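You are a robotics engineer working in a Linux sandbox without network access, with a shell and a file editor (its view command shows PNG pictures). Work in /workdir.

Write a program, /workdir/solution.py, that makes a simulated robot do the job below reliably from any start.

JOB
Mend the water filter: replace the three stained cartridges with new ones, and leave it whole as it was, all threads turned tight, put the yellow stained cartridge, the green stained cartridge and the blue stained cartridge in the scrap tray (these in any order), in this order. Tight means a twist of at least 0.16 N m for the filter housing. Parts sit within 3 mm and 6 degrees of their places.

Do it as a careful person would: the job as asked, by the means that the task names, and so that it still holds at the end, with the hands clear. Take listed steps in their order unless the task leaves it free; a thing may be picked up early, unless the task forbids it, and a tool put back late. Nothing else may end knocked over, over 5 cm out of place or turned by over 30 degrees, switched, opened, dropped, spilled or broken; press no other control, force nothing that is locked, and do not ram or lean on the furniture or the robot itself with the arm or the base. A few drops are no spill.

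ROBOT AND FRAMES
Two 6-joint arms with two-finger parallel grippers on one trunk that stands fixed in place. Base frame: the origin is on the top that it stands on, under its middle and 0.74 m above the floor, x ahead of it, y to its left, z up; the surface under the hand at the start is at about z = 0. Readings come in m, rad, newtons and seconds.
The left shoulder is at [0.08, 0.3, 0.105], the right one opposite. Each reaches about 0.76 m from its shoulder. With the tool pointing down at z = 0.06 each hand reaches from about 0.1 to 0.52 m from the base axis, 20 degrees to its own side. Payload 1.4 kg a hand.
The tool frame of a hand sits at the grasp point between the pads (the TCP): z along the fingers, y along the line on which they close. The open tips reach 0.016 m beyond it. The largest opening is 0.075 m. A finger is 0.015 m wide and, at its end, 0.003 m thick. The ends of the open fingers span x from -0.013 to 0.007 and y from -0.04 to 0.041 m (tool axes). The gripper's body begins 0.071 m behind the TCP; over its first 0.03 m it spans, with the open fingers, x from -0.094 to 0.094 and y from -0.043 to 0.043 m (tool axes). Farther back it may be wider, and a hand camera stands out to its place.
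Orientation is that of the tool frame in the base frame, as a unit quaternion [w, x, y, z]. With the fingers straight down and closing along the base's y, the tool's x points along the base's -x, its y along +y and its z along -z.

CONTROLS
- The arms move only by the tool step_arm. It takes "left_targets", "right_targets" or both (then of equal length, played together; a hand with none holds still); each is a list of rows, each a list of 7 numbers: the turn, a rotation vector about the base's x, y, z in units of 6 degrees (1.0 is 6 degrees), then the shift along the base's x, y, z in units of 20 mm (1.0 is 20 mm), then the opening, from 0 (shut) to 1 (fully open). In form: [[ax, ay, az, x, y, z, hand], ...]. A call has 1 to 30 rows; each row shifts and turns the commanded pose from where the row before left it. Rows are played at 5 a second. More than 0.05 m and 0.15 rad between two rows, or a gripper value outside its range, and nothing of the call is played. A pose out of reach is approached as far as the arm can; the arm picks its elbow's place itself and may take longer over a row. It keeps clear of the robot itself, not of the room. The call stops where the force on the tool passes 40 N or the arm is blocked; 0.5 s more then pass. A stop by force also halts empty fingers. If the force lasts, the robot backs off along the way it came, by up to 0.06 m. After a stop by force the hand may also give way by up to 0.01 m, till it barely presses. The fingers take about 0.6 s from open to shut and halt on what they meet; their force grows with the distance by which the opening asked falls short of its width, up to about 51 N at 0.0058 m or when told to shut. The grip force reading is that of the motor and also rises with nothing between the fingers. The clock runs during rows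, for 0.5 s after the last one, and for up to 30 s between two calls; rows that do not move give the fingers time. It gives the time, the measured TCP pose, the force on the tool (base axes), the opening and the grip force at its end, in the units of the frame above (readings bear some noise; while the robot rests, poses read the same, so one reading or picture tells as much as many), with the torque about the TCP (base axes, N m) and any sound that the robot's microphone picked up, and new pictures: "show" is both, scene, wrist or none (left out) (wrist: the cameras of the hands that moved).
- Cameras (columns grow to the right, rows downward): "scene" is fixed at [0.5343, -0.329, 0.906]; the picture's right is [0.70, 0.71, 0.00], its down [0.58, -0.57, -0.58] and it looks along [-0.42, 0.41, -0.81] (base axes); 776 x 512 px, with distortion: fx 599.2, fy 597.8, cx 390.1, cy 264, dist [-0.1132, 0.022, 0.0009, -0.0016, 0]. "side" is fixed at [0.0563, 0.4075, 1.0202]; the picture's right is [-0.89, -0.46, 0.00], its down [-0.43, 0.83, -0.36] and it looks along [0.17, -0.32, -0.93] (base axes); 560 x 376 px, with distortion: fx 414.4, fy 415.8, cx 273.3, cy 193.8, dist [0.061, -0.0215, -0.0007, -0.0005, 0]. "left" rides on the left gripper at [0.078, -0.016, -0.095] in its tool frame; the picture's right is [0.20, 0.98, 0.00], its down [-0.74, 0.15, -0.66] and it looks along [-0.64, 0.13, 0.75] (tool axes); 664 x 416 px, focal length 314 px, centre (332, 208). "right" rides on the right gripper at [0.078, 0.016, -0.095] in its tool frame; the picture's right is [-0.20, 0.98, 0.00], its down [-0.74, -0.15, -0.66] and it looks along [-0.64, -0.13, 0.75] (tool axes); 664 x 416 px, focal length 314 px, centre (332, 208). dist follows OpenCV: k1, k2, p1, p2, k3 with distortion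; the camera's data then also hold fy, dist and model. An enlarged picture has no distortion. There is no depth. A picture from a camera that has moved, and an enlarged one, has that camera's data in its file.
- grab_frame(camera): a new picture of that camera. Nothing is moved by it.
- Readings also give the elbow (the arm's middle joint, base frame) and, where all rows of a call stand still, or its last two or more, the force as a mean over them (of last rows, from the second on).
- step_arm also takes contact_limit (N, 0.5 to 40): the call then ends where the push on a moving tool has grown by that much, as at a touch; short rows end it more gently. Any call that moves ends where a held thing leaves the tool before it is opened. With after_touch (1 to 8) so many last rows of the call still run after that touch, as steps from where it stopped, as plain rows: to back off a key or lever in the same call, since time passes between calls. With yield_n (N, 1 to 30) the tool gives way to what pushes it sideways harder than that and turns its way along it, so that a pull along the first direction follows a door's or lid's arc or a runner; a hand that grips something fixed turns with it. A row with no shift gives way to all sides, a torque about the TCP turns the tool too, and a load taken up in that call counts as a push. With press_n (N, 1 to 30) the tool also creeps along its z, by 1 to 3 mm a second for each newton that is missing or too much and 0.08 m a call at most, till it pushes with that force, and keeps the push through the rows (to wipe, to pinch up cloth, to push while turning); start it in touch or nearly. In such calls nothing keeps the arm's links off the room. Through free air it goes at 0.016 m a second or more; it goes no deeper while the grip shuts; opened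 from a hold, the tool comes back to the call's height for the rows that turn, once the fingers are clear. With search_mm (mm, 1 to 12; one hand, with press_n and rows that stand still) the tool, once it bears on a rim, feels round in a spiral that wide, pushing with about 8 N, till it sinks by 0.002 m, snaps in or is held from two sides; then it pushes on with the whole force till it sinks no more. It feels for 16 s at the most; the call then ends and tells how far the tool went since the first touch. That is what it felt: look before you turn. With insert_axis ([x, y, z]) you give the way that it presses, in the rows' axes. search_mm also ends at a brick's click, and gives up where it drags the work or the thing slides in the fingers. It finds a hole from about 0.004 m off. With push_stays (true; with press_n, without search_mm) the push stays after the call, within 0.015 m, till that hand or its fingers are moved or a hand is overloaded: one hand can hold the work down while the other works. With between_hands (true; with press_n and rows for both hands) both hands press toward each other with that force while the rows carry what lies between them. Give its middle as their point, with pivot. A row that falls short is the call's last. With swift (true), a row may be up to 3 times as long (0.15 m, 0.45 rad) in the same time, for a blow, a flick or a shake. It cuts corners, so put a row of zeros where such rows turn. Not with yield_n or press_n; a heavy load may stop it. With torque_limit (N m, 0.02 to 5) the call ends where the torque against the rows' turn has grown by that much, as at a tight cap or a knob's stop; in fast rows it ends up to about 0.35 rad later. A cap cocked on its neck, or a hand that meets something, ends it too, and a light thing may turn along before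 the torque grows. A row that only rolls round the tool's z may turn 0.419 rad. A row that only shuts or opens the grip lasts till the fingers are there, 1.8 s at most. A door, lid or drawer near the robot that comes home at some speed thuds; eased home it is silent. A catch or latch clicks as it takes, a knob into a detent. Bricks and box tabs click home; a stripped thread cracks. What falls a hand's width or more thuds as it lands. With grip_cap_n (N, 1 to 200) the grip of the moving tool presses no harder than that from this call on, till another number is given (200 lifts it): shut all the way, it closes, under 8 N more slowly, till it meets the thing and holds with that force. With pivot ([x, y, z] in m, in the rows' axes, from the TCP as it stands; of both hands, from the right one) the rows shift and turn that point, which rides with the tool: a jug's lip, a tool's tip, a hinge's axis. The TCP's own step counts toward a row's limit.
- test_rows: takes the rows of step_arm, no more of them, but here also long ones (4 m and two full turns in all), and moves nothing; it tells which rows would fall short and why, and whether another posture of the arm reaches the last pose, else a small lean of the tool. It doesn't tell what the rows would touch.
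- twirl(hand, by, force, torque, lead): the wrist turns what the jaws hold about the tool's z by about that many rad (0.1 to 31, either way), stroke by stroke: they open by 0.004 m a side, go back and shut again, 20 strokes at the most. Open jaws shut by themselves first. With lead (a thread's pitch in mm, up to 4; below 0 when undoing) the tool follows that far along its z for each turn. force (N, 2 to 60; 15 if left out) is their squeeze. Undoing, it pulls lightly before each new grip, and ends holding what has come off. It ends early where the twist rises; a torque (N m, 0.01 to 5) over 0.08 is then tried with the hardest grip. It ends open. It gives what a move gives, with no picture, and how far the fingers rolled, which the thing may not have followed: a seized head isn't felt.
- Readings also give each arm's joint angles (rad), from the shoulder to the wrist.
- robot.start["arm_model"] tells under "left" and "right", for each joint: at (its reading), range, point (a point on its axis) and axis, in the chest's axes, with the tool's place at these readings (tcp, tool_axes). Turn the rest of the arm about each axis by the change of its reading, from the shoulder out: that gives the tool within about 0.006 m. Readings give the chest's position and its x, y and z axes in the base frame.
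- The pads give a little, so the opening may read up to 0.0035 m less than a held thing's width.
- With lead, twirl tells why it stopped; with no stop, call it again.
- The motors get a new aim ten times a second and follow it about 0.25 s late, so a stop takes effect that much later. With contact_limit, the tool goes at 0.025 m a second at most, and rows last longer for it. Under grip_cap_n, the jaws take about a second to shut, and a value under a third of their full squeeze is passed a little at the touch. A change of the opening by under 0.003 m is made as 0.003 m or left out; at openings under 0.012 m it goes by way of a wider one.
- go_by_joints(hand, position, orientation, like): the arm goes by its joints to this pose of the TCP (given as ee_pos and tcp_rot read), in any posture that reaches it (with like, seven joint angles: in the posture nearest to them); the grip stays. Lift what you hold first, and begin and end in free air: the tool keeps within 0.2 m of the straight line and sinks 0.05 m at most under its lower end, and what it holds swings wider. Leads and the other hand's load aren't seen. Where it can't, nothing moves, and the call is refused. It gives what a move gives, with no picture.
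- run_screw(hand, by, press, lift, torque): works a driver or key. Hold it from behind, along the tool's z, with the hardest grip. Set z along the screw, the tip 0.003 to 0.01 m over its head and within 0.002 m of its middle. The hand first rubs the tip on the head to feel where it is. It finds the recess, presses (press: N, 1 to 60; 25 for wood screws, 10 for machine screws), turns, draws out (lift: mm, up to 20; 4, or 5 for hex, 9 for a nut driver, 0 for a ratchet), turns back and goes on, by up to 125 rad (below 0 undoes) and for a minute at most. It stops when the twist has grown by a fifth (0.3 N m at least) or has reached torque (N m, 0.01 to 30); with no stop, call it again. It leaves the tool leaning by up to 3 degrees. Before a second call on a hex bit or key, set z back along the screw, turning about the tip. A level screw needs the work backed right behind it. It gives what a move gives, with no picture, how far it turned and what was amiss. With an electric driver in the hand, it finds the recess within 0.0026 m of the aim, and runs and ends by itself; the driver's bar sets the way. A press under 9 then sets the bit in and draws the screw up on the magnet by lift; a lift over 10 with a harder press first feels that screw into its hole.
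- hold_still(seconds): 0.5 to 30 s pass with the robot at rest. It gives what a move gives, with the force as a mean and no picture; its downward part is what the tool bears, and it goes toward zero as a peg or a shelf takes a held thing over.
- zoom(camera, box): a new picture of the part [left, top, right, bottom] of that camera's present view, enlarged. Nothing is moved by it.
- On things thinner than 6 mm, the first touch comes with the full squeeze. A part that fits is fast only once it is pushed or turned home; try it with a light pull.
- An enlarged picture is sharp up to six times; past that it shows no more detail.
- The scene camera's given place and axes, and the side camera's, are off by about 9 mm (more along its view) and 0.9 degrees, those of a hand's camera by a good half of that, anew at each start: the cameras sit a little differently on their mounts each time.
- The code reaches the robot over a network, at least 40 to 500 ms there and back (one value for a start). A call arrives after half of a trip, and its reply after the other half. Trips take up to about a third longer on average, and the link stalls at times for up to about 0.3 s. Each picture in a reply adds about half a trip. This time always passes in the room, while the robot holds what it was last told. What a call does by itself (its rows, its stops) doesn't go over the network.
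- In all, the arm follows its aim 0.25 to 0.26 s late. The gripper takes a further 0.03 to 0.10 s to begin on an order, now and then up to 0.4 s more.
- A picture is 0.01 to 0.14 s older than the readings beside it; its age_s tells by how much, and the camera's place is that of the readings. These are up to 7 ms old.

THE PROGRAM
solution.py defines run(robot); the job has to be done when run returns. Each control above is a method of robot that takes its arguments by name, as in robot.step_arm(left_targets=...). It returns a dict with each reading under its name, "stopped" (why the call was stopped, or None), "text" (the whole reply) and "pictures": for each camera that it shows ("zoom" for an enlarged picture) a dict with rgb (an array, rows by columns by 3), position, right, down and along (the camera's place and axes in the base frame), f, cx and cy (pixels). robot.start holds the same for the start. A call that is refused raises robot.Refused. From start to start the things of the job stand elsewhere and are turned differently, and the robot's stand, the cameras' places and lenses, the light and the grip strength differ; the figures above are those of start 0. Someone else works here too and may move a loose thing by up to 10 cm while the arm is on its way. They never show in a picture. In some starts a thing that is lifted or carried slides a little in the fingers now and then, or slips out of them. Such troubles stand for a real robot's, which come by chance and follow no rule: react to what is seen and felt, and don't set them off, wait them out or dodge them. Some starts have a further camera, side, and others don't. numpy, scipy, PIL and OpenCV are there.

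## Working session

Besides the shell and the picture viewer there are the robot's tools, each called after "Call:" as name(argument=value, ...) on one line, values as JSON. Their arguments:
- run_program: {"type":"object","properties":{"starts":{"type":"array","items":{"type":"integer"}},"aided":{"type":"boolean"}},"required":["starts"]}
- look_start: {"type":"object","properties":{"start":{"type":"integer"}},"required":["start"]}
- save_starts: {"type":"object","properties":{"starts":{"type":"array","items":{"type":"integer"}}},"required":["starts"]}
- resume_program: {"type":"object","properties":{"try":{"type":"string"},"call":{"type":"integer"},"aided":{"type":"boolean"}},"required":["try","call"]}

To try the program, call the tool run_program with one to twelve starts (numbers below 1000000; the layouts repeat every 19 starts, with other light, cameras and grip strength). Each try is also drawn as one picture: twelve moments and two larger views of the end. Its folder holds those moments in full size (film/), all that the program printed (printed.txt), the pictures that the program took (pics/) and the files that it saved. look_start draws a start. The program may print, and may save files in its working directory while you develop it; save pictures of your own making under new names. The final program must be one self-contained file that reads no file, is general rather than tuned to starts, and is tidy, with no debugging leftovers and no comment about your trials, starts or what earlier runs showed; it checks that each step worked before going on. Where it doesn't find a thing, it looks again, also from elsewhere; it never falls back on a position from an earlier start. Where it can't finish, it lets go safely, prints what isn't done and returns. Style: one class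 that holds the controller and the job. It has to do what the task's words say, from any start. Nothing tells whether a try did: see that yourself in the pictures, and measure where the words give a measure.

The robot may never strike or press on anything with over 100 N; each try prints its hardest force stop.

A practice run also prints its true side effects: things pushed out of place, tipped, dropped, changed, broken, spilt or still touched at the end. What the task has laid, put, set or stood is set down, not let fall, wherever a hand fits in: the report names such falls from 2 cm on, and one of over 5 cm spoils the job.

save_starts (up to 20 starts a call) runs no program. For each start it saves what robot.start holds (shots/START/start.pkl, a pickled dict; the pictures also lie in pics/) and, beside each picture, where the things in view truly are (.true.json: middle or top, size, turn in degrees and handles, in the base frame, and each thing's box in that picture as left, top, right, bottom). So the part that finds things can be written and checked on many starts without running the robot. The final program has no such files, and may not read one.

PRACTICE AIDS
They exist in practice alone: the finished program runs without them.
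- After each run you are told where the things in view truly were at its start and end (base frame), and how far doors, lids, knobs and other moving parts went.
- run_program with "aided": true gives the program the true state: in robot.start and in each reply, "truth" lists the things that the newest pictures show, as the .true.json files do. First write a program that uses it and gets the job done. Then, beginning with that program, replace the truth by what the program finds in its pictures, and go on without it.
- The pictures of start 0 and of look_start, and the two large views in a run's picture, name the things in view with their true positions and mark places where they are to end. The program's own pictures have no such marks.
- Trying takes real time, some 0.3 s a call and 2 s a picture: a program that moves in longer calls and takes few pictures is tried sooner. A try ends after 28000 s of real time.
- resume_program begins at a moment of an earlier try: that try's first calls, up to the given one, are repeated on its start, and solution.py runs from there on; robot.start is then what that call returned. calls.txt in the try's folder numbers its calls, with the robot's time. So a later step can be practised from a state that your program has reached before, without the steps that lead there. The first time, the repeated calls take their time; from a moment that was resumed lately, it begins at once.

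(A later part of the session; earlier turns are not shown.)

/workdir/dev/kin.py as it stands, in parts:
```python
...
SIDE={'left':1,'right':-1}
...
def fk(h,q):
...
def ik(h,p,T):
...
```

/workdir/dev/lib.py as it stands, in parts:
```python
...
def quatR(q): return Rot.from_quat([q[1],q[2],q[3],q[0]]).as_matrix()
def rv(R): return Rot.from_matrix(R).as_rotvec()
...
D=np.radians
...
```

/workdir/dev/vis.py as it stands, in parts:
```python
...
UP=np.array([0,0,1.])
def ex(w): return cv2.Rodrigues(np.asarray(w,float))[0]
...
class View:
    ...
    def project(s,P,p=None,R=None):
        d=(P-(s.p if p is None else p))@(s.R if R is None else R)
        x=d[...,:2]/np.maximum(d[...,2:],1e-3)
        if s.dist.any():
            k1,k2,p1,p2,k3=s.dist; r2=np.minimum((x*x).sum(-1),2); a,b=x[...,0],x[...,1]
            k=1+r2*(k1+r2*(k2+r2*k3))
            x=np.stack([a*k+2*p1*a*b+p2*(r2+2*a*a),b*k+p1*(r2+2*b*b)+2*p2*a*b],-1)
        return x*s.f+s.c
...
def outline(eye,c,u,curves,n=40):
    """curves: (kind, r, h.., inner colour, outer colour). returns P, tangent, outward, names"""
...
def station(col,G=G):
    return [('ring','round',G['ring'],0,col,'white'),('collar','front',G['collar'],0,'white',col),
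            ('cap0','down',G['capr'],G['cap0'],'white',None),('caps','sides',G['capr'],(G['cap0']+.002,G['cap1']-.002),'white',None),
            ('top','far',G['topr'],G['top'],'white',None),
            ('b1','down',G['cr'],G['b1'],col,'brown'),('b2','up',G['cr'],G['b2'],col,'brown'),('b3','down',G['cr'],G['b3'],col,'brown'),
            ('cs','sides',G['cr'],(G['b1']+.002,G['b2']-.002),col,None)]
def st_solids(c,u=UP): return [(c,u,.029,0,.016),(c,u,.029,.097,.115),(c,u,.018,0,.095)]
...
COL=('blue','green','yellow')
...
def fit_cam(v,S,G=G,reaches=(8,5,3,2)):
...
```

View /workdir/dev/v.png

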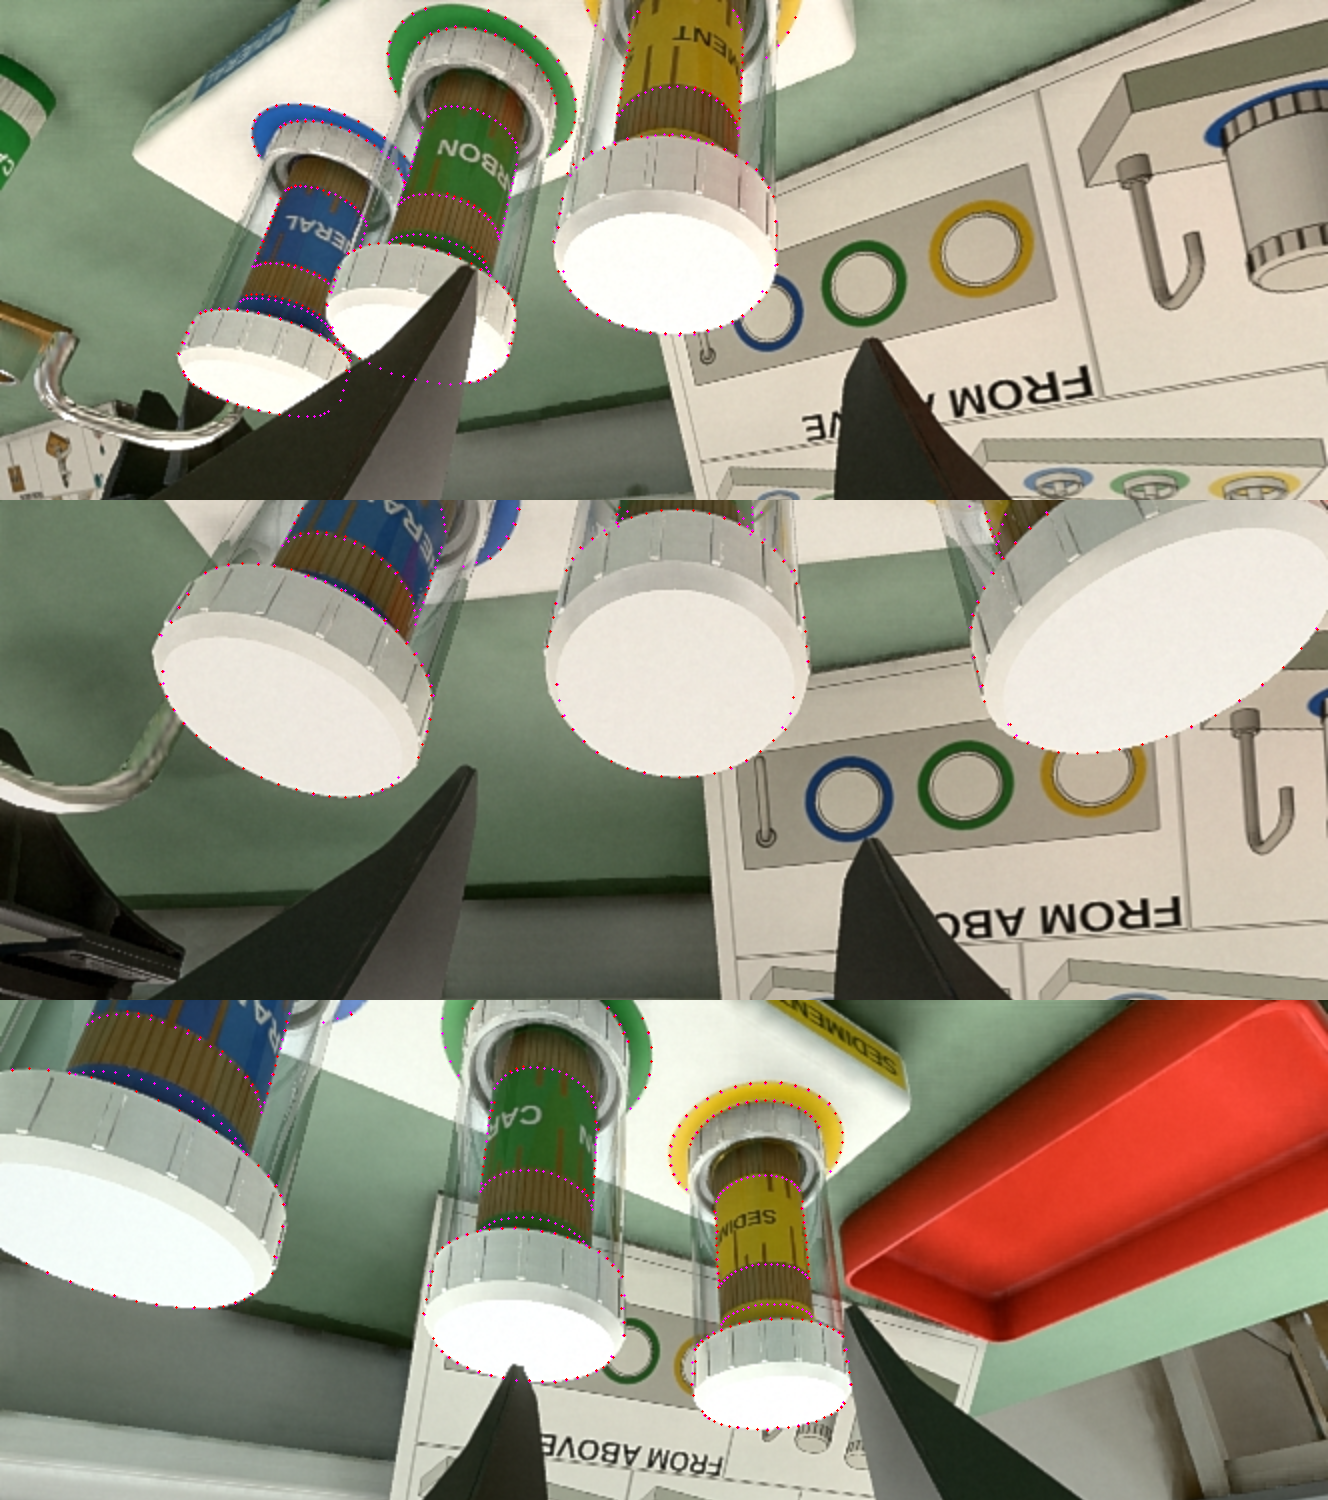

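```bash
cd /workdir/dev; cat > a4.py <<'E'
from lib import *
from vis import *
F=pickle.load(open('fits.pkl','rb'))
S=[np.array([.345,y,.034]) for y in(-.053,.042,.137)]
views=[]
for run in F:
  L={e['n']:e for e in pickle.load(open(f'../runs/{run}/log.pkl','rb'))}
  for n,h,p,R in F[run]:
    v=View(L[n]['reply']['pictures'][h]); v.p,v.R=p,R; v.meta=(run,n,h); v.reply=L[n]['reply']; v.cmd=L[n]['cmd'][h]; views.append(v)
g=dict(G); keys=['ring','collar','cap0','topr','b1','b2','b3','cr']
sol=sum((st_solids(c) for c in S),[])
for it in range(3):
    A=np.zeros((len(keys),len(keys))); b=np.zeros(len(keys)); stats={}
    for v in views:
        E,r=fit_cam(v,S,g,(2,)); v.nn=len(r)
        if len(r)<150: continue
        def res(gg,z):
            parts=[p for c,col in zip(S,COL) for p in outline(v.p,c,UP,station(col,gg))]; o=[]
            allP=np.vstack([p[1] for p in parts]); return allP
        P0=res(g,0)
        P,x,n=[np.vstack([e[k][e[4]] for e in E]) for k in(1,2,3)]
        idx=np.array([np.argmin(((P0-p)**2).sum(1)) for p in P])
        r0=((v.project(P)-x)*n).sum(1); J=[]
        for k in keys:
            gg=dict(g); gg[k]+=1e-5; P1=res(gg,0)
            if len(P1)!=len(P0): P1=P0
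            J.append((((v.project(P+(P1-P0)[idx])-x)*n).sum(1)-r0)/1e-5)
        Jc=[(((v.project(P,v.p+z[3:],v.R@ex(z[:3]))-x)*n).sum(1)-r0)/1e-5 for z in np.eye(6)*1e-5]
        w=np.sqrt(1/(1+(r0/.5)**2)); J=np.array(J).T*w[:,None]; Jc=np.array(Jc).T*w[:,None]
        Q=np.linalg.qr(Jc)[0]; J-=Q@(Q.T@J); A+=J.T@J; b-=J.T@(r0*w)
        for e in E:
            stats.setdefault(e[0],[]).append((((v.project(e[1])-e[2])*e[3]).sum(1)[e[4]],len(e[4])))
    d=np.linalg.solve(A+np.eye(len(keys))*1e3,b)
    for k,x in zip(keys,d): g[k]+=x
    print({k:round(g[k]*1e3,2) for k in keys})
for k,s in stats.items():
    r=np.concatenate([a for a,_ in s]); print(k,len(r),sum(b for _,b in s),np.round(np.percentile(r,[16,50,84]),2))
pickle.dump([(v.meta,v.p,v.R,v.nn,{k:x for k,x in v.reply.items() if k not in('pictures',)},{k:x for k,x in v.reply['pictures'][v.meta[2]].items() if k!='rgb'},v.cmd) for v in views],open('fits2.pkl','wb'))
E
python3 a4.py
cat > a5.py <<'E'
from lib import *
from scipy.optimize import least_squares
F=pickle.load(open('fits2.pkl','rb'))
def jac(h,q):
    p,R,_=fk(h,q); J=[]
    for i in range(6):
        q2=q.copy(); q2[i]+=1e-6; p2,R2,_=fk(h,q2); J.append(np.r_[(p2-p),rv(R2@R.T)]/1e-6)
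    return np.array(J).T
def grav(h,q):
    def U(q):
        p,R,k=fk(h,q); return 9.8*(1.3*(k[0][2]+k[1][2])/2+1.0*(k[1][2]+k[2][2])/2+.4*(k[2][2]+k[3][2])/2+.4*k[3][2]+.7*(k[3]+R[:,2]*.07)[2])
    return np.array([-(U(q+e*1e-6)-U(q))/1e-6 for e in np.eye(6)])
for run in ('004_start3','004_start12'):
  for h in SIDE:
    V=[]
    for meta,p,R,nn,r,c,cmd in F:
        if meta[0]!=run or meta[2]!=h or nn<150: continue
        pr,Rr=np.array(r[h+'_ee_pos']),quatR(r[h+'_tcp_rot']); q=ik(h,pr,Rr)
        Rc=np.array([c['right'],c['down'],c['along']]).T
        V.append((q,Rr.T@(c['position']-pr),Rr.T@Rc,p,R,grav(h,q),np.clip((q-ik(h,*cmd))/.008,-1,1)))
    for name,use in(('off',[1,0,0]),('off+grav',[1,1,0]),('off+back',[1,0,1]),('all',[1,1,1])):
        def f(z,prior=True):
            o=[]
            for q,tc,Rc,p,R,g,s in V:
                pp,RR,_=fk(h,q+z[:6]+use[1]*z[12:18]*g+use[2]*z[18:24]*s)
                o+=[(pp+RR@(tc+z[6:9])-p)/.001,rv(RR@ex(z[9:12])@Rc@R.T)/D(.2)]
            if prior: o+=[z[:6]/.05,z[6:9]/.006,z[9:12]/.01,z[12:18]/.01,z[18:]/.01]
            return np.concatenate(o)
        z=least_squares(f,np.zeros(24),x_scale=.01).x; r=f(z,False).reshape(-1,6)
        print(run,h,name,'rms mm',np.round(r[:,:3].std(0),1),'deg',np.round(r[:,3:].std(0)*.2,2),'off deg',np.round(np.degrees(z[:6]),1),'mount',np.round(z[6:9]*1e3,1),np.round(np.degrees(z[9:12]),1), np.round(z[12:18]*1e3,1)*use[1],np.round(z[18:]*1e3,1)*use[2])
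E
python3 a5.py
```

```text
{'ring': np.float64(37.25), 'collar': np.float64(28.89), 'cap0': np.float64(97.53), 'topr': np.float64(26.22), 'b1': np.float64(26.62), 'b2': np.float64(67.37), 'b3': np.float64(83.86), 'cr': np.float64(18.0)}
{'ring': np.float64(37.31), 'collar': np.float64(28.88), 'cap0': np.float64(97.67), 'topr': np.float64(26.3), 'b1': np.float64(26.51), 'b2': np.float64(67.33), 'b3': np.float64(83.48), 'cr': np.float64(18.0)}
{'ring': np.float64(37.33), 'collar': np.float64(28.87), 'cap0': np.float64(97.74), 'topr': np.float64(26.35), 'b1': np.float64(26.48), 'b2': np.float64(67.33), 'b3': np.float64(83.42), 'cr': np.float64(18.0)}
ring 2385 2872 [-0.13 -0.01  0.11]
collar 1588 1971 [-0.17  0.05  0.19]
cap0 2559 2891 [-0.16  0.03  0.24]
caps 993 1160 [-0.74 -0.24  0.67]
top 2283 2920 [-0.28 -0.03  0.2 ]
b1 645 2394 [-0.22 -0.05  0.31]
b2 652 2788 [-0.09 -0.    0.19]
b3 781 2510 [-0.28 -0.07  0.02]
cs 1834 3220 [-0.26  0.02  0.31]
004_start3 left off rms mm [0.4 0.7 0.6] deg [0.15 0.11 0.12] off deg [-0.4  0.5  0.2  0.8 -0.7 -2.2] mount [-12.9   0.6   6.5] [-0.2  0.   0.1] [0. 0. 0. 0. 0. 0.] [0. 0. 0. 0. 0. 0.]
004_start3 left off+grav rms mm [0.4 0.6 0.6] deg [0.11 0.09 0.12] off deg [-0.3  0.2 -1.1  0.6 -0.7 -2.2] mount [-13.    1.1   7. ] [-0.3  0.1  0.1] [ 0.   0.8  4.4  5.7 -5.2  0. ] [0. 0. 0. 0. 0. 0.]
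004_start3 left off+back rms mm [0.3 0.3 0.6] deg [0.14 0.06 0.08] off deg [-0.5  0.6  0.2  0.7 -0.8 -2.3] mount [-12.4   0.7   5.9] [-0.3 -0.1  0.1] [-0. -0.  0.  0. -0. -0.] [3.3 1.3 1.3 1.4 2.  1.5]
004_start3 left all rms mm [0.3 0.2 0.6] deg [0.11 0.04 0.07] off deg [-0.4  0.3 -0.8  0.6 -0.8 -2.2] mount [-12.6   0.9   6. ] [-0.3 -0.1  0.1] [-0.   0.8  3.4  4.5 -4.8  0. ] [3.2 1.6 1.3 0.8 2.  1.4]
004_start3 right off rms mm [1.2 1.6 2.2] deg [0.21 0.19 0.18] off deg [-0.8  1.7  1.6  3.4  2.1 -4.1] mount [ -2.3  -7.2 -14.3] [-0.6 -0.2 -0. ] [0. 0. 0. 0. 0. 0.] [0. 0. 0. 0. 0. 0.]
004_start3 right off+grav rms mm [1.  1.6 1.5] deg [0.29 0.15 0.18] off deg [-0.8  2.2 -3.1  3.9  2.1 -4.1] mount [ -2.   -7.2 -14.9] [-0.7 -0.3 -0. ] [  0.   -1.1  15.7 -18.1   4.2   0. ] [0. 0. 0. 0. 0. 0.]
004_start3 right off+back rms mm [1.1 1.2 2. ] deg [0.22 0.2  0.11] off deg [-0.7  1.9  1.9  3.   2.1 -4. ] mount [ -1.9  -7.5 -16.5] [-0.6 -0.5 -0. ] [-0. -0.  0.  0.  0. -0.] [ 2.9  5.   3.4 -1.2  2.   0.8]
004_start3 right all rms mm [1.  1.3 1.5] deg [0.24 0.17 0.11] off deg [-0.7  2.1 -3.5  3.5  2.2 -4. ] mount [ -2.   -7.6 -16.6] [-0.7 -0.5 -0. ] [  0.   -0.6  18.  -14.3   2.8   0. ] [ 2.9  4.2  3.9 -1.5  2.   0.8]
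004_start12 left off rms mm [1.3 1.4 1.6] deg [0.26 0.15 0.12] off deg [ 1.4 -0.9 -1.  -1.6  0.  -1.8] mount [19.  -2.1  6. ] [-1.6 -0.2  0.1] [0. 0. 0. 0. 0. 0.] [0. 0. 0. 0. 0. 0.]
004_start12 left off+grav rms mm [0.9 1.1 0.7] deg [0.22 0.17 0.12] off deg [ 1.8 -2.5 -0.4 -2.2  0.3 -1.5] mount [17.2 -0.8  5.4] [-1.5 -0.1  0. ] [-0.   4.   0.   8.5  0.8  0. ] [0. 0. 0. 0. 0. 0.]
004_start12 left off+back rms mm [1.3 1.3 1.4] deg [0.27 0.14 0.07] off deg [ 1.5 -0.8 -0.8 -1.8  0.1 -1.8] mount [19.1 -2.   4.8] [-1.5 -0.2  0.1] [ 0.  0. -0.  0. -0. -0.] [ 2.5 -0.4  1.5  0.   1.2  1.3]
004_start12 left all rms mm [1.  1.2 0.6] deg [0.22 0.16 0.07] off deg [ 1.8 -2.4 -0.6 -2.4  0.4 -1.5] mount [17.5 -0.9  4.4] [-1.4 -0.   0. ] [ 0.   3.9  0.8  9.4  1.9 -0. ] [ 2.1  0.1  1.3 -0.7  0.5  0.7]
004_start12 right off rms mm [1.1 1.1 1.3] deg [0.22 0.12 0.12] off deg [ 1.8 -0.8 -0.6 -1.7  2.4  1.8] mount [ 5.1 10.5 -2.1] [ 1.  -0.4 -0.1] [0. 0. 0. 0. 0. 0.] [0. 0. 0. 0. 0. 0.]
004_start12 right off+grav rms mm [0.8 0.8 0.7] deg [0.16 0.16 0.12] off deg [ 1.8 -1.9 -1.2 -1.8  2.3  1.9] mount [ 4.7 10.4  1. ] [ 1.1 -0.3 -0.1] [ 0.   2.5  0.7 17.9 -0.6  0. ] [0. 0. 0. 0. 0. 0.]
004_start12 right off+back rms mm [0.8 0.8 0.9] deg [0.19 0.12 0.07] off deg [ 1.8 -0.7 -1.  -1.4  2.5  1.9] mount [ 5.8 10.4 -1.4] [ 0.9 -0.5 -0.1] [ 0. -0. -0.  0. -0. -0.] [ 3.  -2.7  0.1  2.7  2.8  2.3]
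004_start12 right all rms mm [0.7 0.8 0.6] deg [0.14 0.13 0.07] off deg [ 1.8 -1.5 -0.6 -1.5  2.4  1.9] mount [ 5.6 10.3  0.3] [ 1.  -0.4 -0.1] [-0.   2.1 -2.1 12.2 -1.7 -0. ] [ 2.5 -0.7 -0.2  2.3  2.3  2.1]
```

```bash
cd /workdir/dev; python3 - <<'E'
import cv2,numpy as np
ims=[]
for i,h in((0,'right'),(1,'right'),(5,'right'),(16,'left'),(14,'left'),(8,'left')):
    im=cv2.imread(f'../shots/{i}/pics/000_{h}.png')[100:270,180:500].astype(np.float32)
    im=(255*(im/255)**.7).astype(np.uint8)
    ims.append(cv2.resize(im,None,fx=2.4,fy=2.4,interpolation=cv2.INTER_CUBIC))
cv2.imwrite('v.png',np.hstack([np.vstack(ims[:3]),np.vstack(ims[3:])]))
E
```

```text
(no output)
```

View /workdir/dev/v.png

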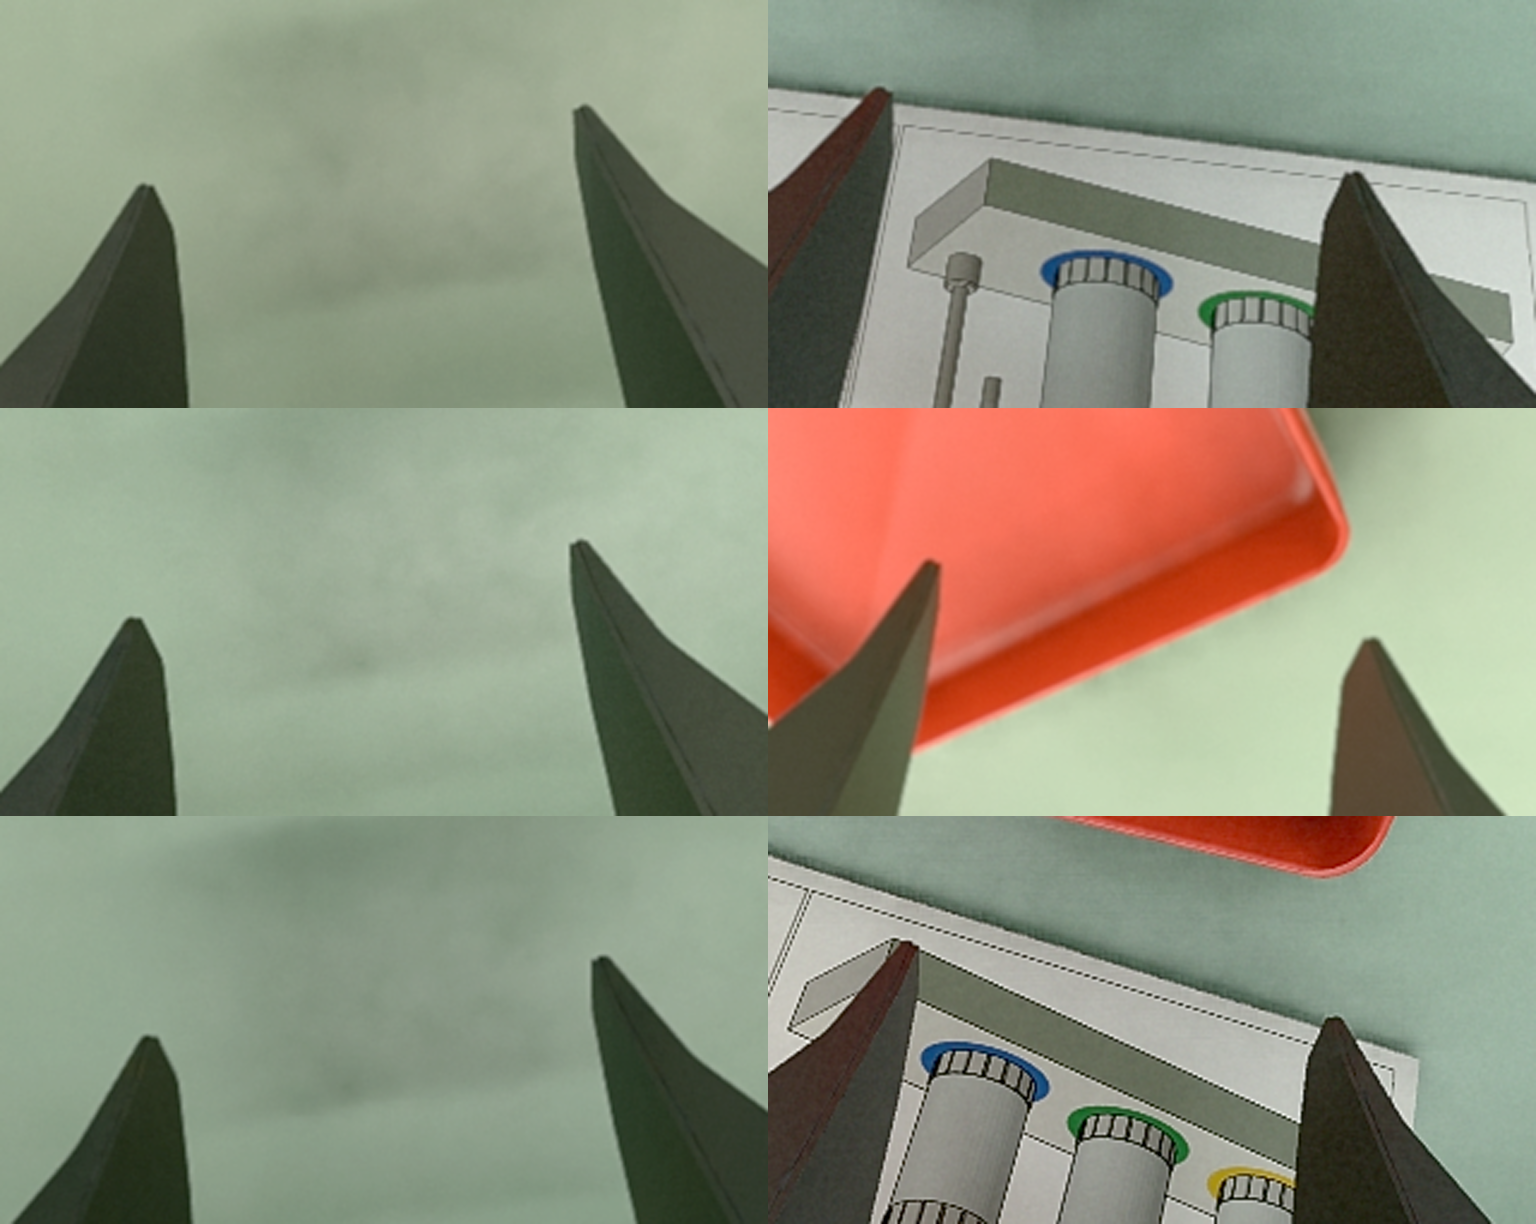

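```bash
cd /workdir/dev; cat >> vis.py <<'E'
def tips_in(gray):
    """apex of each finger in a picture where the fingers are dark"""
    g=cv2.GaussianBlur(gray.astype(np.float32),(0,0),.7)
    dark=np.median(np.sort(g[200:330,150:520].ravel())[:9000]); light=np.percentile(g[90:220,180:480],70)
    m=cv2.morphologyEx((g<(dark+light)/2).astype(np.uint8),cv2.MORPH_OPEN,np.ones((3,3),np.uint8))
    out=[]
    for a,b in((170,332),(332,500)):
        sub=m[100:260,a:b]; n,lab,st,_=cv2.connectedComponentsWithStats(sub)
        k=max(range(1,n),key=lambda i:st[i,4]*(st[i,1]+st[i,3]==160)); ys,xs=np.nonzero(lab==k); y0=ys.min()
        x0=xs[ys<=y0+1].mean()+a; y0+=100
        col=cv2.getRectSubPix(g,(1,11),(float(x0),float(y0)))[:,0]; lo,hi=col[-3:].mean(),col[:3].mean()
        y=y0-5.5+np.clip((col-lo)/(hi-lo),0,1).sum()
        row=cv2.getRectSubPix(g,(15,1),(float(x0),float(y+1.5)))[0]; w=np.clip((hi-row)/(hi-lo)-.3,0,1)
        out.append((x0+(w*np.arange(-7,8)).sum()/w.sum(),y))
    return np.array(out)
def tip_mid(x,R,span,f=313.8):
    """R: camera axes in tool frame; returns tip middle - camera, tool axes"""
    d=np.c_[(x-[331.5,207.5])/f,[1,1]]@R.T
    s,res,*_=np.linalg.lstsq(np.c_[-d[0],d[1]],[0,span,0],rcond=None)
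    return (s[0]*d[0]+s[1]*d[1])/2,np.sqrt(res[0])
E
cat > a6.py <<'E'
from lib import *
from vis import *
A={h:[] for h in SIDE}; RR={h:[] for h in SIDE}
for i in range(19):
    s=pickle.load(open(f'../shots/{i}/start.pkl','rb'))
    for h in SIDE:
        v=View(s['pictures'][h]); R=quatR(s[h+'_tcp_rot']); p=np.array(s[h+'_ee_pos'])
        x=tips_in(v.rgb.max(2)); t,e=tip_mid(x,R.T@v.R,.078)
        A[h].append(np.r_[(t+np.array([.0776,-.016*SIDE[h],-.0946]))*1e3,e*1e3,x.ravel()]); RR[h].append(R.T@v.R)
for h in SIDE: print(h); print(np.round(A[h],1)); print(np.median(A[h],0),np.std(A[h],0)); print(np.mean(RR[h],0))
F=pickle.load(open('fits2.pkl','rb'))
for run in ('004_start3','004_start12'):
  L=pickle.load(open(f'../runs/{run}/log.pkl','rb'))
  for h in SIDE:
    g=np.max([e['reply']['pictures'][h]['rgb'].max(2) for e in L if e['tag']=='view' and h in e['reply']['pictures']],0)
    g=np.percentile([e['reply']['pictures'][h]['rgb'].max(2) for e in L if e['tag']=='view' and h in e['reply']['pictures']],60,axis=0)
    x=tips_in(g); Rm=np.mean(RR[h],0); t,e=tip_mid(x,Rm,.078); print(run,h,x.ravel(),(t+np.array([.0776,-.016*SIDE[h],-.0946]))*1e3)
    out=[]
    for meta,p,R,nn,r,c,cmd in F:
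        if meta[0]!=run or meta[2]!=h or nn<150: continue
        pr,Rr=np.array(r[h+'_ee_pos']),quatR(r[h+'_tcp_rot'])
        out.append((p+R@Rm.T@(t-[0.004,0,.016])-pr)*1e3)
    print(np.round(out,1).T)
E
python3 a6.py
```

```text
left
[[  8.6  -3.6  21.5   0.2 233.4 136.2 413.4 168.6]
 [  9.7  -1.3  13.1   0.4 234.7 145.4 423.9 178.1]
 [  4.7  -0.2   7.5   0.1 234.1 163.9 424.5 195.5]
 [ 17.8  -1.4   8.2   0.1 232.1 131.9 435.4 168.5]
 [-40.7 -31.6  90.6   7.5 215.3 148.7 330.8 157.7]
 [  9.4  -3.   10.9   0.6 229.1 146.7 420.8 181.6]
 [  7.5   1.4  14.6   0.5 242.7 148.  427.  181.6]
 [ 36.2  -1.4  -9.8  31.9 233.3 159.5 465.9 100.7]
 [  3.4  -2.1  18.1   0.3 235.6 151.6 414.1 183.5]
 [  9.6 -13.8   9.7   0.3 198.  143.9 396.4 177.9]
 [ 26.6  -7.2 -10.3   3.6 196.9 125.5 441.5 181.4]
 [  1.   -0.9  15.4   0.2 236.2 160.5 415.2 190.3]
 [-64.2 -25.9  96.6   7.2 226.4 172.7 331.7 180.6]
 [ 14.   -1.8   5.    0.1 228.  145.  431.5 180.6]
 [  3.6   4.2  10.8   0.3 247.2 163.1 431.1 195.2]
 [  3.7  -3.3  15.7   0.2 230.3 154.4 412.1 185.3]
 [ 14.5  -4.   10.3   0.1 225.4 135.6 423.7 171.1]
 [ 10.6   1.6  13.7   0.3 242.7 142.4 430.8 176.3]
 [ -1.3   4.1  24.5   1.1 252.8 156.9 420.2 183.2]]
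[  8.5668  -1.8275  13.0666   0.3092 233.2962 147.9974 423.6903 180.6111] [21.5399  9.1462 26.8727  7.1972 13.8558 11.7368 31.8903 19.7663]
[[ 0.2031 -0.7382 -0.6433]
 [ 0.9791  0.1533  0.1333]
 [ 0.0002 -0.657   0.7539]]
right
[[  8.3  -0.   17.2   0.3 240.2 176.3 423.  143.4]
 [  6.7  -1.5  12.1   0.2 235.3 186.8 421.6 154.5]
 [  4.9  -1.   13.4   0.1 238.7 187.9 422.3 156.1]
 [ -1.7   2.8  25.2   0.2 257.8 181.8 425.9 152.1]
 [  3.1  -1.5  18.2   0.2 241.6 184.1 418.7 154. ]
 [  5.5   1.1   9.6   0.4 241.8 191.  430.8 157.9]
 [  5.6   1.9  19.3   0.5 247.2 177.3 426.2 145.2]
 [  2.8   3.9  19.2   0.3 253.8 181.3 431.4 149.8]
 [  9.2  -0.2   8.6   0.8 234.  185.3 427.5 154. ]
 [  7.7   3.9  17.    0.2 248.8 175.8 433.  143.8]
 [ 10.4   3.9  14.8   0.3 245.4 173.8 434.1 139.8]
 [  0.7  -0.7  26.8   0.7 249.1 177.3 416.3 146.3]
 [  7.3  -5.3  19.7   0.1 230.8 176.3 408.4 144.7]
 [  7.5  -6.6   9.7   0.5 221.7 190.4 409.4 156.9]
 [ 39.5  -2.3 -16.6  25.3 167.1 112.9 430.6 154.1]
 [  2.2   0.5  17.7   0.  246.6 186.  424.  155.2]
 [ -1.3  -4.3  14.3   0.3 236.8 198.4 413.2 169.5]
 [  8.9   2.1  12.3   0.6 241.3 180.  431.2 148.4]
 [  0.6   4.7  20.2   0.  258.1 183.7 433.3 153.1]]
[  5.5655  -0.021   16.9639   0.2996 241.5924 181.8053 425.8778 153.138 ] [ 8.4861  3.1382  8.7958  5.5783 19.0582 16.8002  7.7929  6.6866]
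[[-0.2028 -0.7386 -0.6429]
 [ 0.9792 -0.1528 -0.1334]
 [ 0.0003 -0.6566  0.7543]]
004_start3 left [231.904  118.2456 435.5187 168.3478] [20.7145 -1.522   8.1225]
[[-5.5 -5.6 -5.1 -4.5 -6.5 -5.6 -5.8 -5.1 -6.1 -6.8 -5.7]
 [ 6.3  4.2  4.1  5.8  3.7  5.3  4.3  6.9  3.2  1.5  4.6]
 [-5.1 -3.9 -4.5 -7.  -4.1 -5.5 -5.4 -3.8 -1.5 -2.4 -1.5]]
004_start3 right [257.801  181.4751 426.1323 151.6093] [-1.3723  3.0429 25.2902]
[[  3.1   5.7   4.7  10.2   2.9   8.4   1.9   4.3   2.1   4.2   2.    6.    2.3   4.4]
 [-19.4 -22.  -19.7 -24.  -18.5 -23.9 -17.2 -20.5 -17.6 -20.7 -16.6 -22.1 -17.3 -19.9]
 [-10.5 -10.9 -16.  -19.4 -12.8  -9.  -12.7 -15.1  -8.2 -14.  -14.  -13.4  -7.   -7.1]]
004_start12 left [226.3765 172.8143 402.3968 201.1821] [-5.4632 -4.9512 14.5938]
[[ -7.5  -4.8  -3.6 -11.3  -8.   -7.9  -9.4  -6.   -5.3  -8.1  -3.9]
 [-10.8  -8.2  -5.9 -15.1 -13.6 -12.1 -13.  -10.1 -11.1 -13.4  -8.8]
 [  5.4   6.7   7.5   2.3   3.3   4.3   4.3   4.4   3.6   3.    3.4]]
004_start12 right [169.3364 158.4744 408.4145 144.7415] [29.7861 -9.4114 -8.0824]
[[-28.9 -26.1 -35.8 -35.3 -29.9 -35.2 -24.2 -34.1 -24.8 -35.6 -25.1 -25.  -27.  -31.7]
 [-14.1 -15.2 -10.8 -12.9 -13.3  -1.2 -19.2 -11.8 -15.6  -8.2 -20.2 -18.4 -12.6  -1.5]
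 [ 20.9  20.9  16.2  14.6  20.7  21.3  20.1  17.6  22.8  18.3  19.4  19.3  23.1  23.4]]
```

```bash
cd /workdir/dev; cat > a7.py <<'E'
from lib import *
from scipy.optimize import least_squares
F=pickle.load(open('fits2.pkl','rb'))
def grav(h,q):
    def U(q):
        p,R,k=fk(h,q); return 9.8*(1.3*(k[0][2]+k[1][2])/2+1.0*(k[1][2]+k[2][2])/2+.4*(k[2][2]+k[3][2])/2+.4*k[3][2]+.7*(k[3]+R[:,2]*.07)[2])
    return np.array([-(U(q+e*1e-6)-U(q))/1e-6 for e in np.eye(6)])
for run in ('004_start3','004_start12'):
  for h in SIDE:
    V=[]
    for meta,p,R,nn,r,c,cmd in F:
        if meta[0]!=run or meta[2]!=h or nn<150: continue
        pr,Rr=np.array(r[h+'_ee_pos']),quatR(r[h+'_tcp_rot']); q=ik(h,pr,Rr)
        Rc=np.array([c['right'],c['down'],c['along']]).T
        V.append((q,Rr.T@(c['position']-pr),Rr.T@Rc,p,R,grav(h,q),np.clip((q-ik(h,*cmd))/.008,-1,1)))
    for name,use in(('back',[0,0,0,0]),('base',[1,0,0,0]),('frac',[0,1,0,0]),('base+grav',[1,0,1,0]),('len',[0,0,0,1])):
        def f(z,prior=True):
            o=[]
            for q,tc,Rc,p,R,g,s in V:
                pp,RR,k=fk(h,q+z[:6]+use[2]*z[12:18]*g+.0025*s)
                pp=pp+use[0]*z[18:21]+use[1]*z[21]*100*(fk(h,q)[0]-fk(h,q+z[:6])[0])+use[3]*(z[22:25]/.2)@np.diff(k,axis=0)
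                o+=[(pp+RR@(tc+z[6:9])-p)/.001,rv(RR@ex(z[9:12])@Rc@R.T)/D(.2)]
            if prior: o+=[z[:6]/.05,z[6:9]/.02,z[9:12]/.01,z[12:18]/.01,z[18:]/.02]
            return np.concatenate(o)
        z=least_squares(f,np.zeros(25),x_scale=.01).x; r=f(z,False).reshape(-1,6)
        print(run[4:],h[0],name,'mm',np.round(r[:,:3].std(0),1),'deg',np.round(r[:,3:].std(0)*.2,2),'off',np.round(np.degrees(z[:6]),1),'mount',np.round(z[6:9]*1e3,1),np.round(np.degrees(z[9:12]),1), np.round(z[12:18]*1e3,1) if use[2] else '',np.round(z[18:]*1e3,1))
E
python3 a7.py
```

```text
start3 l back mm [0.4 0.3 0.6] deg [0.14 0.07 0.11] off [-0.5  0.7  0.   0.9 -0.9 -2.4] mount [-12.4   0.5   6.6] [-0.4 -0.2  0.1]  [0. 0. 0. 0. 0. 0. 0.]
start3 l base mm [0.4 0.3 0.6] deg [0.14 0.07 0.11] off [-0.5  0.5 -0.2  1.2 -0.9 -2.4] mount [-11.8   0.7   5.9] [-0.4 -0.2  0.1]  [ 1.4 -1.2 -1.9  0.   0.   0.   0. ]
start3 l frac mm [0.4 0.3 0.6] deg [0.14 0.07 0.11] off [-0.5  0.7  0.   0.8 -0.9 -2.3] mount [-12.6   0.4   6.1] [-0.4 -0.2  0.1]  [ 0.   0.   0.  -0.8  0.   0.   0. ]
start3 l base+grav mm [0.4 0.3 0.5] deg [0.1  0.07 0.11] off [-0.2 -0.3  0.   0.9 -0.8 -2.1] mount [-11.1   0.9   6.8] [-0.4 -0.1  0.1] [ 0.   1.4  1.1  3.6 -5.9 -0. ] [ 3.7 -1.1 -0.   0.   0.   0.   0. ]
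start3 l len mm [0.4 0.3 0.6] deg [0.14 0.07 0.11] off [-0.5  0.6  0.1  0.8 -0.9 -2.3] mount [-11.6   0.7   8.4] [-0.4 -0.2  0.1]  [ 0.   0.  -0.   0.   0.   0.6 -6.1]
start3 r back mm [1.2 1.4 2.3] deg [0.28 0.12 0.14] off [-0.7  1.8  1.8  3.2  2.1 -3.9] mount [ -1.9  -7.8 -15.9] [-0.6 -0.4 -0.1]  [0. 0. 0. 0. 0. 0. 0.]
start3 r base mm [0.3 0.5 0.7] deg [0.22 0.06 0.14] off [ 0.7  0.5  1.   5.6  2.1 -2.5] mount [  9.5  -3.3 -12.2] [-0.2 -0.6 -0.1]  [22.3  4.2 -2.6  0.   0.   0.   0. ]
start3 r frac mm [1.1 1.4 2.2] deg [0.28 0.12 0.14] off [-0.9  1.5  2.4  3.   2.2 -4. ] mount [ -0.   -9.  -13.7] [-0.7 -0.5 -0.1]  [0.  0.  0.  1.6 0.  0.  0. ]
start3 r base+grav mm [0.3 0.6 0.6] deg [0.15 0.1  0.14] off [ 0.9 -0.3  0.4  5.4  2.1 -2.3] mount [10.7 -2.8 -9.6] [-0.1 -0.5 -0.1] [-0.   1.6  3.3  4.5 -0.9 -0. ] [24.5  4.3  0.3  0.   0.   0.   0. ]
start3 r len mm [0.6 1.  1.1] deg [0.26 0.11 0.14] off [-0.5  0.9  2.6  3.6  2.2 -3.7] mount [ 5.4 -8.3 -1.6] [-0.6 -0.6 -0.1]  [ -0.    0.   -0.    0.   -3.9  11.  -44.9]
start12 l back mm [1.5 1.5 1.4] deg [0.24 0.17 0.11] off [ 1.3 -0.5 -1.8 -1.1 -0.2 -1.9] mount [20.5 -2.3  7.4] [-1.8 -0.4  0.1]  [0. 0. 0. 0. 0. 0. 0.]
start12 l base mm [0.6 0.3 0.4] deg [0.11 0.1  0.1 ] off [-0.7  0.8 -1.8 -2.6 -0.4 -3.6] mount [12.   3.6 -1.3] [-1.1 -0.3  0.1]  [-19.4  -6.9  -5.6   0.    0.    0.    0. ]
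start12 l frac mm [1.5 1.5 1.2] deg [0.26 0.16 0.11] off [ 1.6 -0.2 -2.2 -1.1 -0.2 -1.7] mount [19.6 -2.4  5.9] [-1.9 -0.3  0.1]  [0.  0.  0.  1.7 0.  0.  0. ]
start12 l base+grav mm [0.5 0.3 0.4] deg [0.09 0.1  0.1 ] off [-0.4  0.1 -1.3 -2.8 -0.3 -3.4] mount [12.7  3.7 -0.5] [-1.1 -0.2  0.1] [ 0.   1.1 -0.6  3.3 -3.5 -0. ] [-17.4  -6.8  -4.2   0.    0.    0.    0. ]
start12 l len mm [1.  1.2 0.6] deg [0.24 0.14 0.1 ] off [ 1.4  0.4 -2.2 -1.9 -0.3 -1.9] mount [16.3 -1.8  0.2] [-1.9 -0.3  0.1]  [ 0.  -0.   0.   0.   4.3 -8.5 23.5]
start12 r back mm [1.1 1.3 1.1] deg [0.22 0.11 0.08] off [ 1.7 -0.5 -0.7 -1.8  2.5  1.7] mount [ 6.  11.1 -3.6] [ 0.8 -0.5  0.1]  [0. 0. 0. 0. 0. 0. 0.]
start12 r base mm [0.5 0.4 0.5] deg [0.17 0.07 0.08] off [ 0.3  0.2 -0.8 -2.8  2.4  0.5] mount [-1.2  5.3 -6.2] [ 0.4 -0.4  0. ]  [-17.1   3.   -2.2   0.    0.    0.    0. ]
start12 r frac mm [0.9 1.3 1. ] deg [0.23 0.11 0.08] off [ 1.9 -0.1 -1.3 -1.8  2.6  1.8] mount [ 4.3 11.8 -5.3] [ 0.9 -0.4  0.1]  [0.  0.  0.  2.8 0.  0.  0. ]
start12 r base+grav mm [0.5 0.3 0.4] deg [0.09 0.07 0.08] off [ 0.6 -0.8 -1.3 -2.9  2.4  0.7] mount [ 0.2  5.8 -3.5] [ 0.5 -0.3  0. ] [ 0.   1.7  3.   4.2 -0.9 -0. ] [-14.4   3.1   0.6   0.    0.    0.    0. ]
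start12 r len mm [0.6 0.9 0.6] deg [0.21 0.1  0.08] off [ 1.6  0.  -1.2 -2.1  2.5  1.6] mount [ 3.8 11.7 -5.7] [ 0.9 -0.4  0.1]  [-0.   0.   0.   0.   4.9 -6.5 17.6]
```

```bash
cd /workdir/dev
cat > a8.py <<'E'
from lib import *
def jac(h,q):
    p,R,_=fk(h,q); J=[]
    for i in range(6):
        q2=q.copy(); q2[i]+=1e-6; p2,R2,_=fk(h,q2); J.append(np.r_[(p2-p),rv(R2@R.T)]/1e-6)
    return np.array(J).T
for run in ('004_start3','004_start12'):
  L=pickle.load(open(f'../runs/{run}/log.pkl','rb'))
  for h in SIDE:
    prev=None; X=[]
    for e in L:
        if e['name']!='step_arm' or h+'_targets' not in e['args']: continue
        r=e['reply']; q=np.delete(r[h+'_joint angles'],2); qc=ik(h,*e['cmd'][h])
        tau=jac(h,q).T@np.r_[r[h+'_contact_force'],r[h+'_moment']]
        if prev is not None and e['tag'] in('view','home','via'): X.append((q-prev,q-qc,tau))
        prev=q
    X=np.array(X); print(run,h)
    for j in range(6):
        k=np.polyfit(X[:,1,j],X[:,2,j],1); res=X[:,2,j]-np.polyval(k,X[:,1,j])
        print(j,'+',np.round(X[X[:,0,j]>.02,1,j]*1e3).astype(int),'-',np.round(X[X[:,0,j]<-.02,1,j]*1e3).astype(int),'k',np.round(k,2),f'res {res.std()/k[0]*1e3:.1f}')
E
python3 a8.py
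```

```text
004_start3 left
0 + [-3 -7 -6 -4 -8 -3 -8 -7 -4] - [ 9 10 11  6 11  6  9 21] k [31.13 -0.08] res 7.6
1 + [-14 -22 -23 -30 -16 -17] - [12 18 13 22 12 14 19  9] k [-27.42   0.06] res -6.1
2 + [-13 -18 -15  -9  -6  -9  -8 -13] - [27 21 29 23 40 25 21] k [69.45 -0.38] res 5.8
3 + [-22 -26 -19 -22 -22 -18] - [19 23 14 20 20 13 16 15] k [-16.04   0.09] res -57.0
4 + [-22 -20 -20 -18 -23 -18 -23] - [21 19 17 20 18 19 16 16 28] k [-3.85 -0.02] res -36.9
5 + [-16 -16 -17 -18 -17 -18 -20] - [14 15 10 13 13 11 11 11 24] k [6.17 0.01] res 13.0
004_start3 right
0 + [-12  -8  -6  -3 -10 -10  -7  -4  -6] - [ 2  5  1  5 12  4 11] k [15.84  0.05] res 11.6
1 + [-16 -17 -19 -20 -28 -16 -20] - [12 13 18 28 16 18 21 14] k [-30.88   0.25] res -8.2
2 + [-20 -13  -9 -22 -12 -13 -19 -18] - [29 21 20 21 35 22 31 -9] k [78.43 -0.1 ] res 6.3
3 + [ 27 -27 -18 -26 -22 -29 -26 -30 -18] - [26 23 25 19 21 24 27] k [-18.77   0.14] res -59.1
4 + [-25 -22 -16 -23 -23 -20 -19 -16] - [19 19 22 19 29 24] k [-1.18 -0.04] res -82.2
5 + [-18 -11 -16 -11 -14 -13 -10 -12 -12] - [10 17 15 14 22 19] k [ 4.63 -0.01] res 15.4
004_start12 left
0 + [ -5 -11  -6  -4  -8  -5  -7  -9  -8] - [12 11 18  6  8  6 13 25] k [27.31 -0.11] res 9.4
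1 + [ -2 -12 -28 -19  29 -20 -18 -15] - [11  9 13 19 20 19 22  7] k [-40.54   0.21] res -7.2
2 + [-20  -7 -10  -6 -26 -22 -17 -11] - [28 35 26 25 28 25 21] k [80.38 -0.2 ] res 7.1
3 + [-27 -28  -7 -29  20 -22 -23] - [27 30 16 17 13 18 26 18] k [-9.83  0.12] res -121.3
4 + [-15 -18 -17 -15 -18 -16 -15 -20] - [17 17 17 23 14 15 13 16 24] k [-6.33  0.  ] res -21.9
5 + [-14 -22 -18 -21 -20 -20 -20] - [23 18 19 25 14 18 14 18 33] k [ 5.08 -0.01] res 19.8
004_start12 right
0 + [-10  -5 -10  -6 -10  -8 -11  -9  -3] - [12 13  8  8 10  5 16] k [23.87  0.  ] res 8.9
1 + [ -5 -22 -26 -23 -21 -16 -22] - [11 20 31 28 25 15 21 14] k [-32.68   0.31] res -8.8
2 + [-17 -19 -16 -25 -23 -13 -23 -13] - [18 28 27 24 26 22 26] k [79.29  0.01] res 3.8
3 + [-17 -20 -16 -15 -19 -12 -17  -9] - [24 21 25 25 23 25 19 17] k [-31.49   0.26] res -30.6
4 + [-15 -15 -13 -16 -14 -18 -17 -11] - [17 20 22 19 16 21] k [-8.22 -0.03] res -12.2
5 + [-18 -11 -13  -9 -17 -18 -17 -18 -14] - [21 23 17 14 18 23] k [ 6.4  -0.01] res 10.4
```

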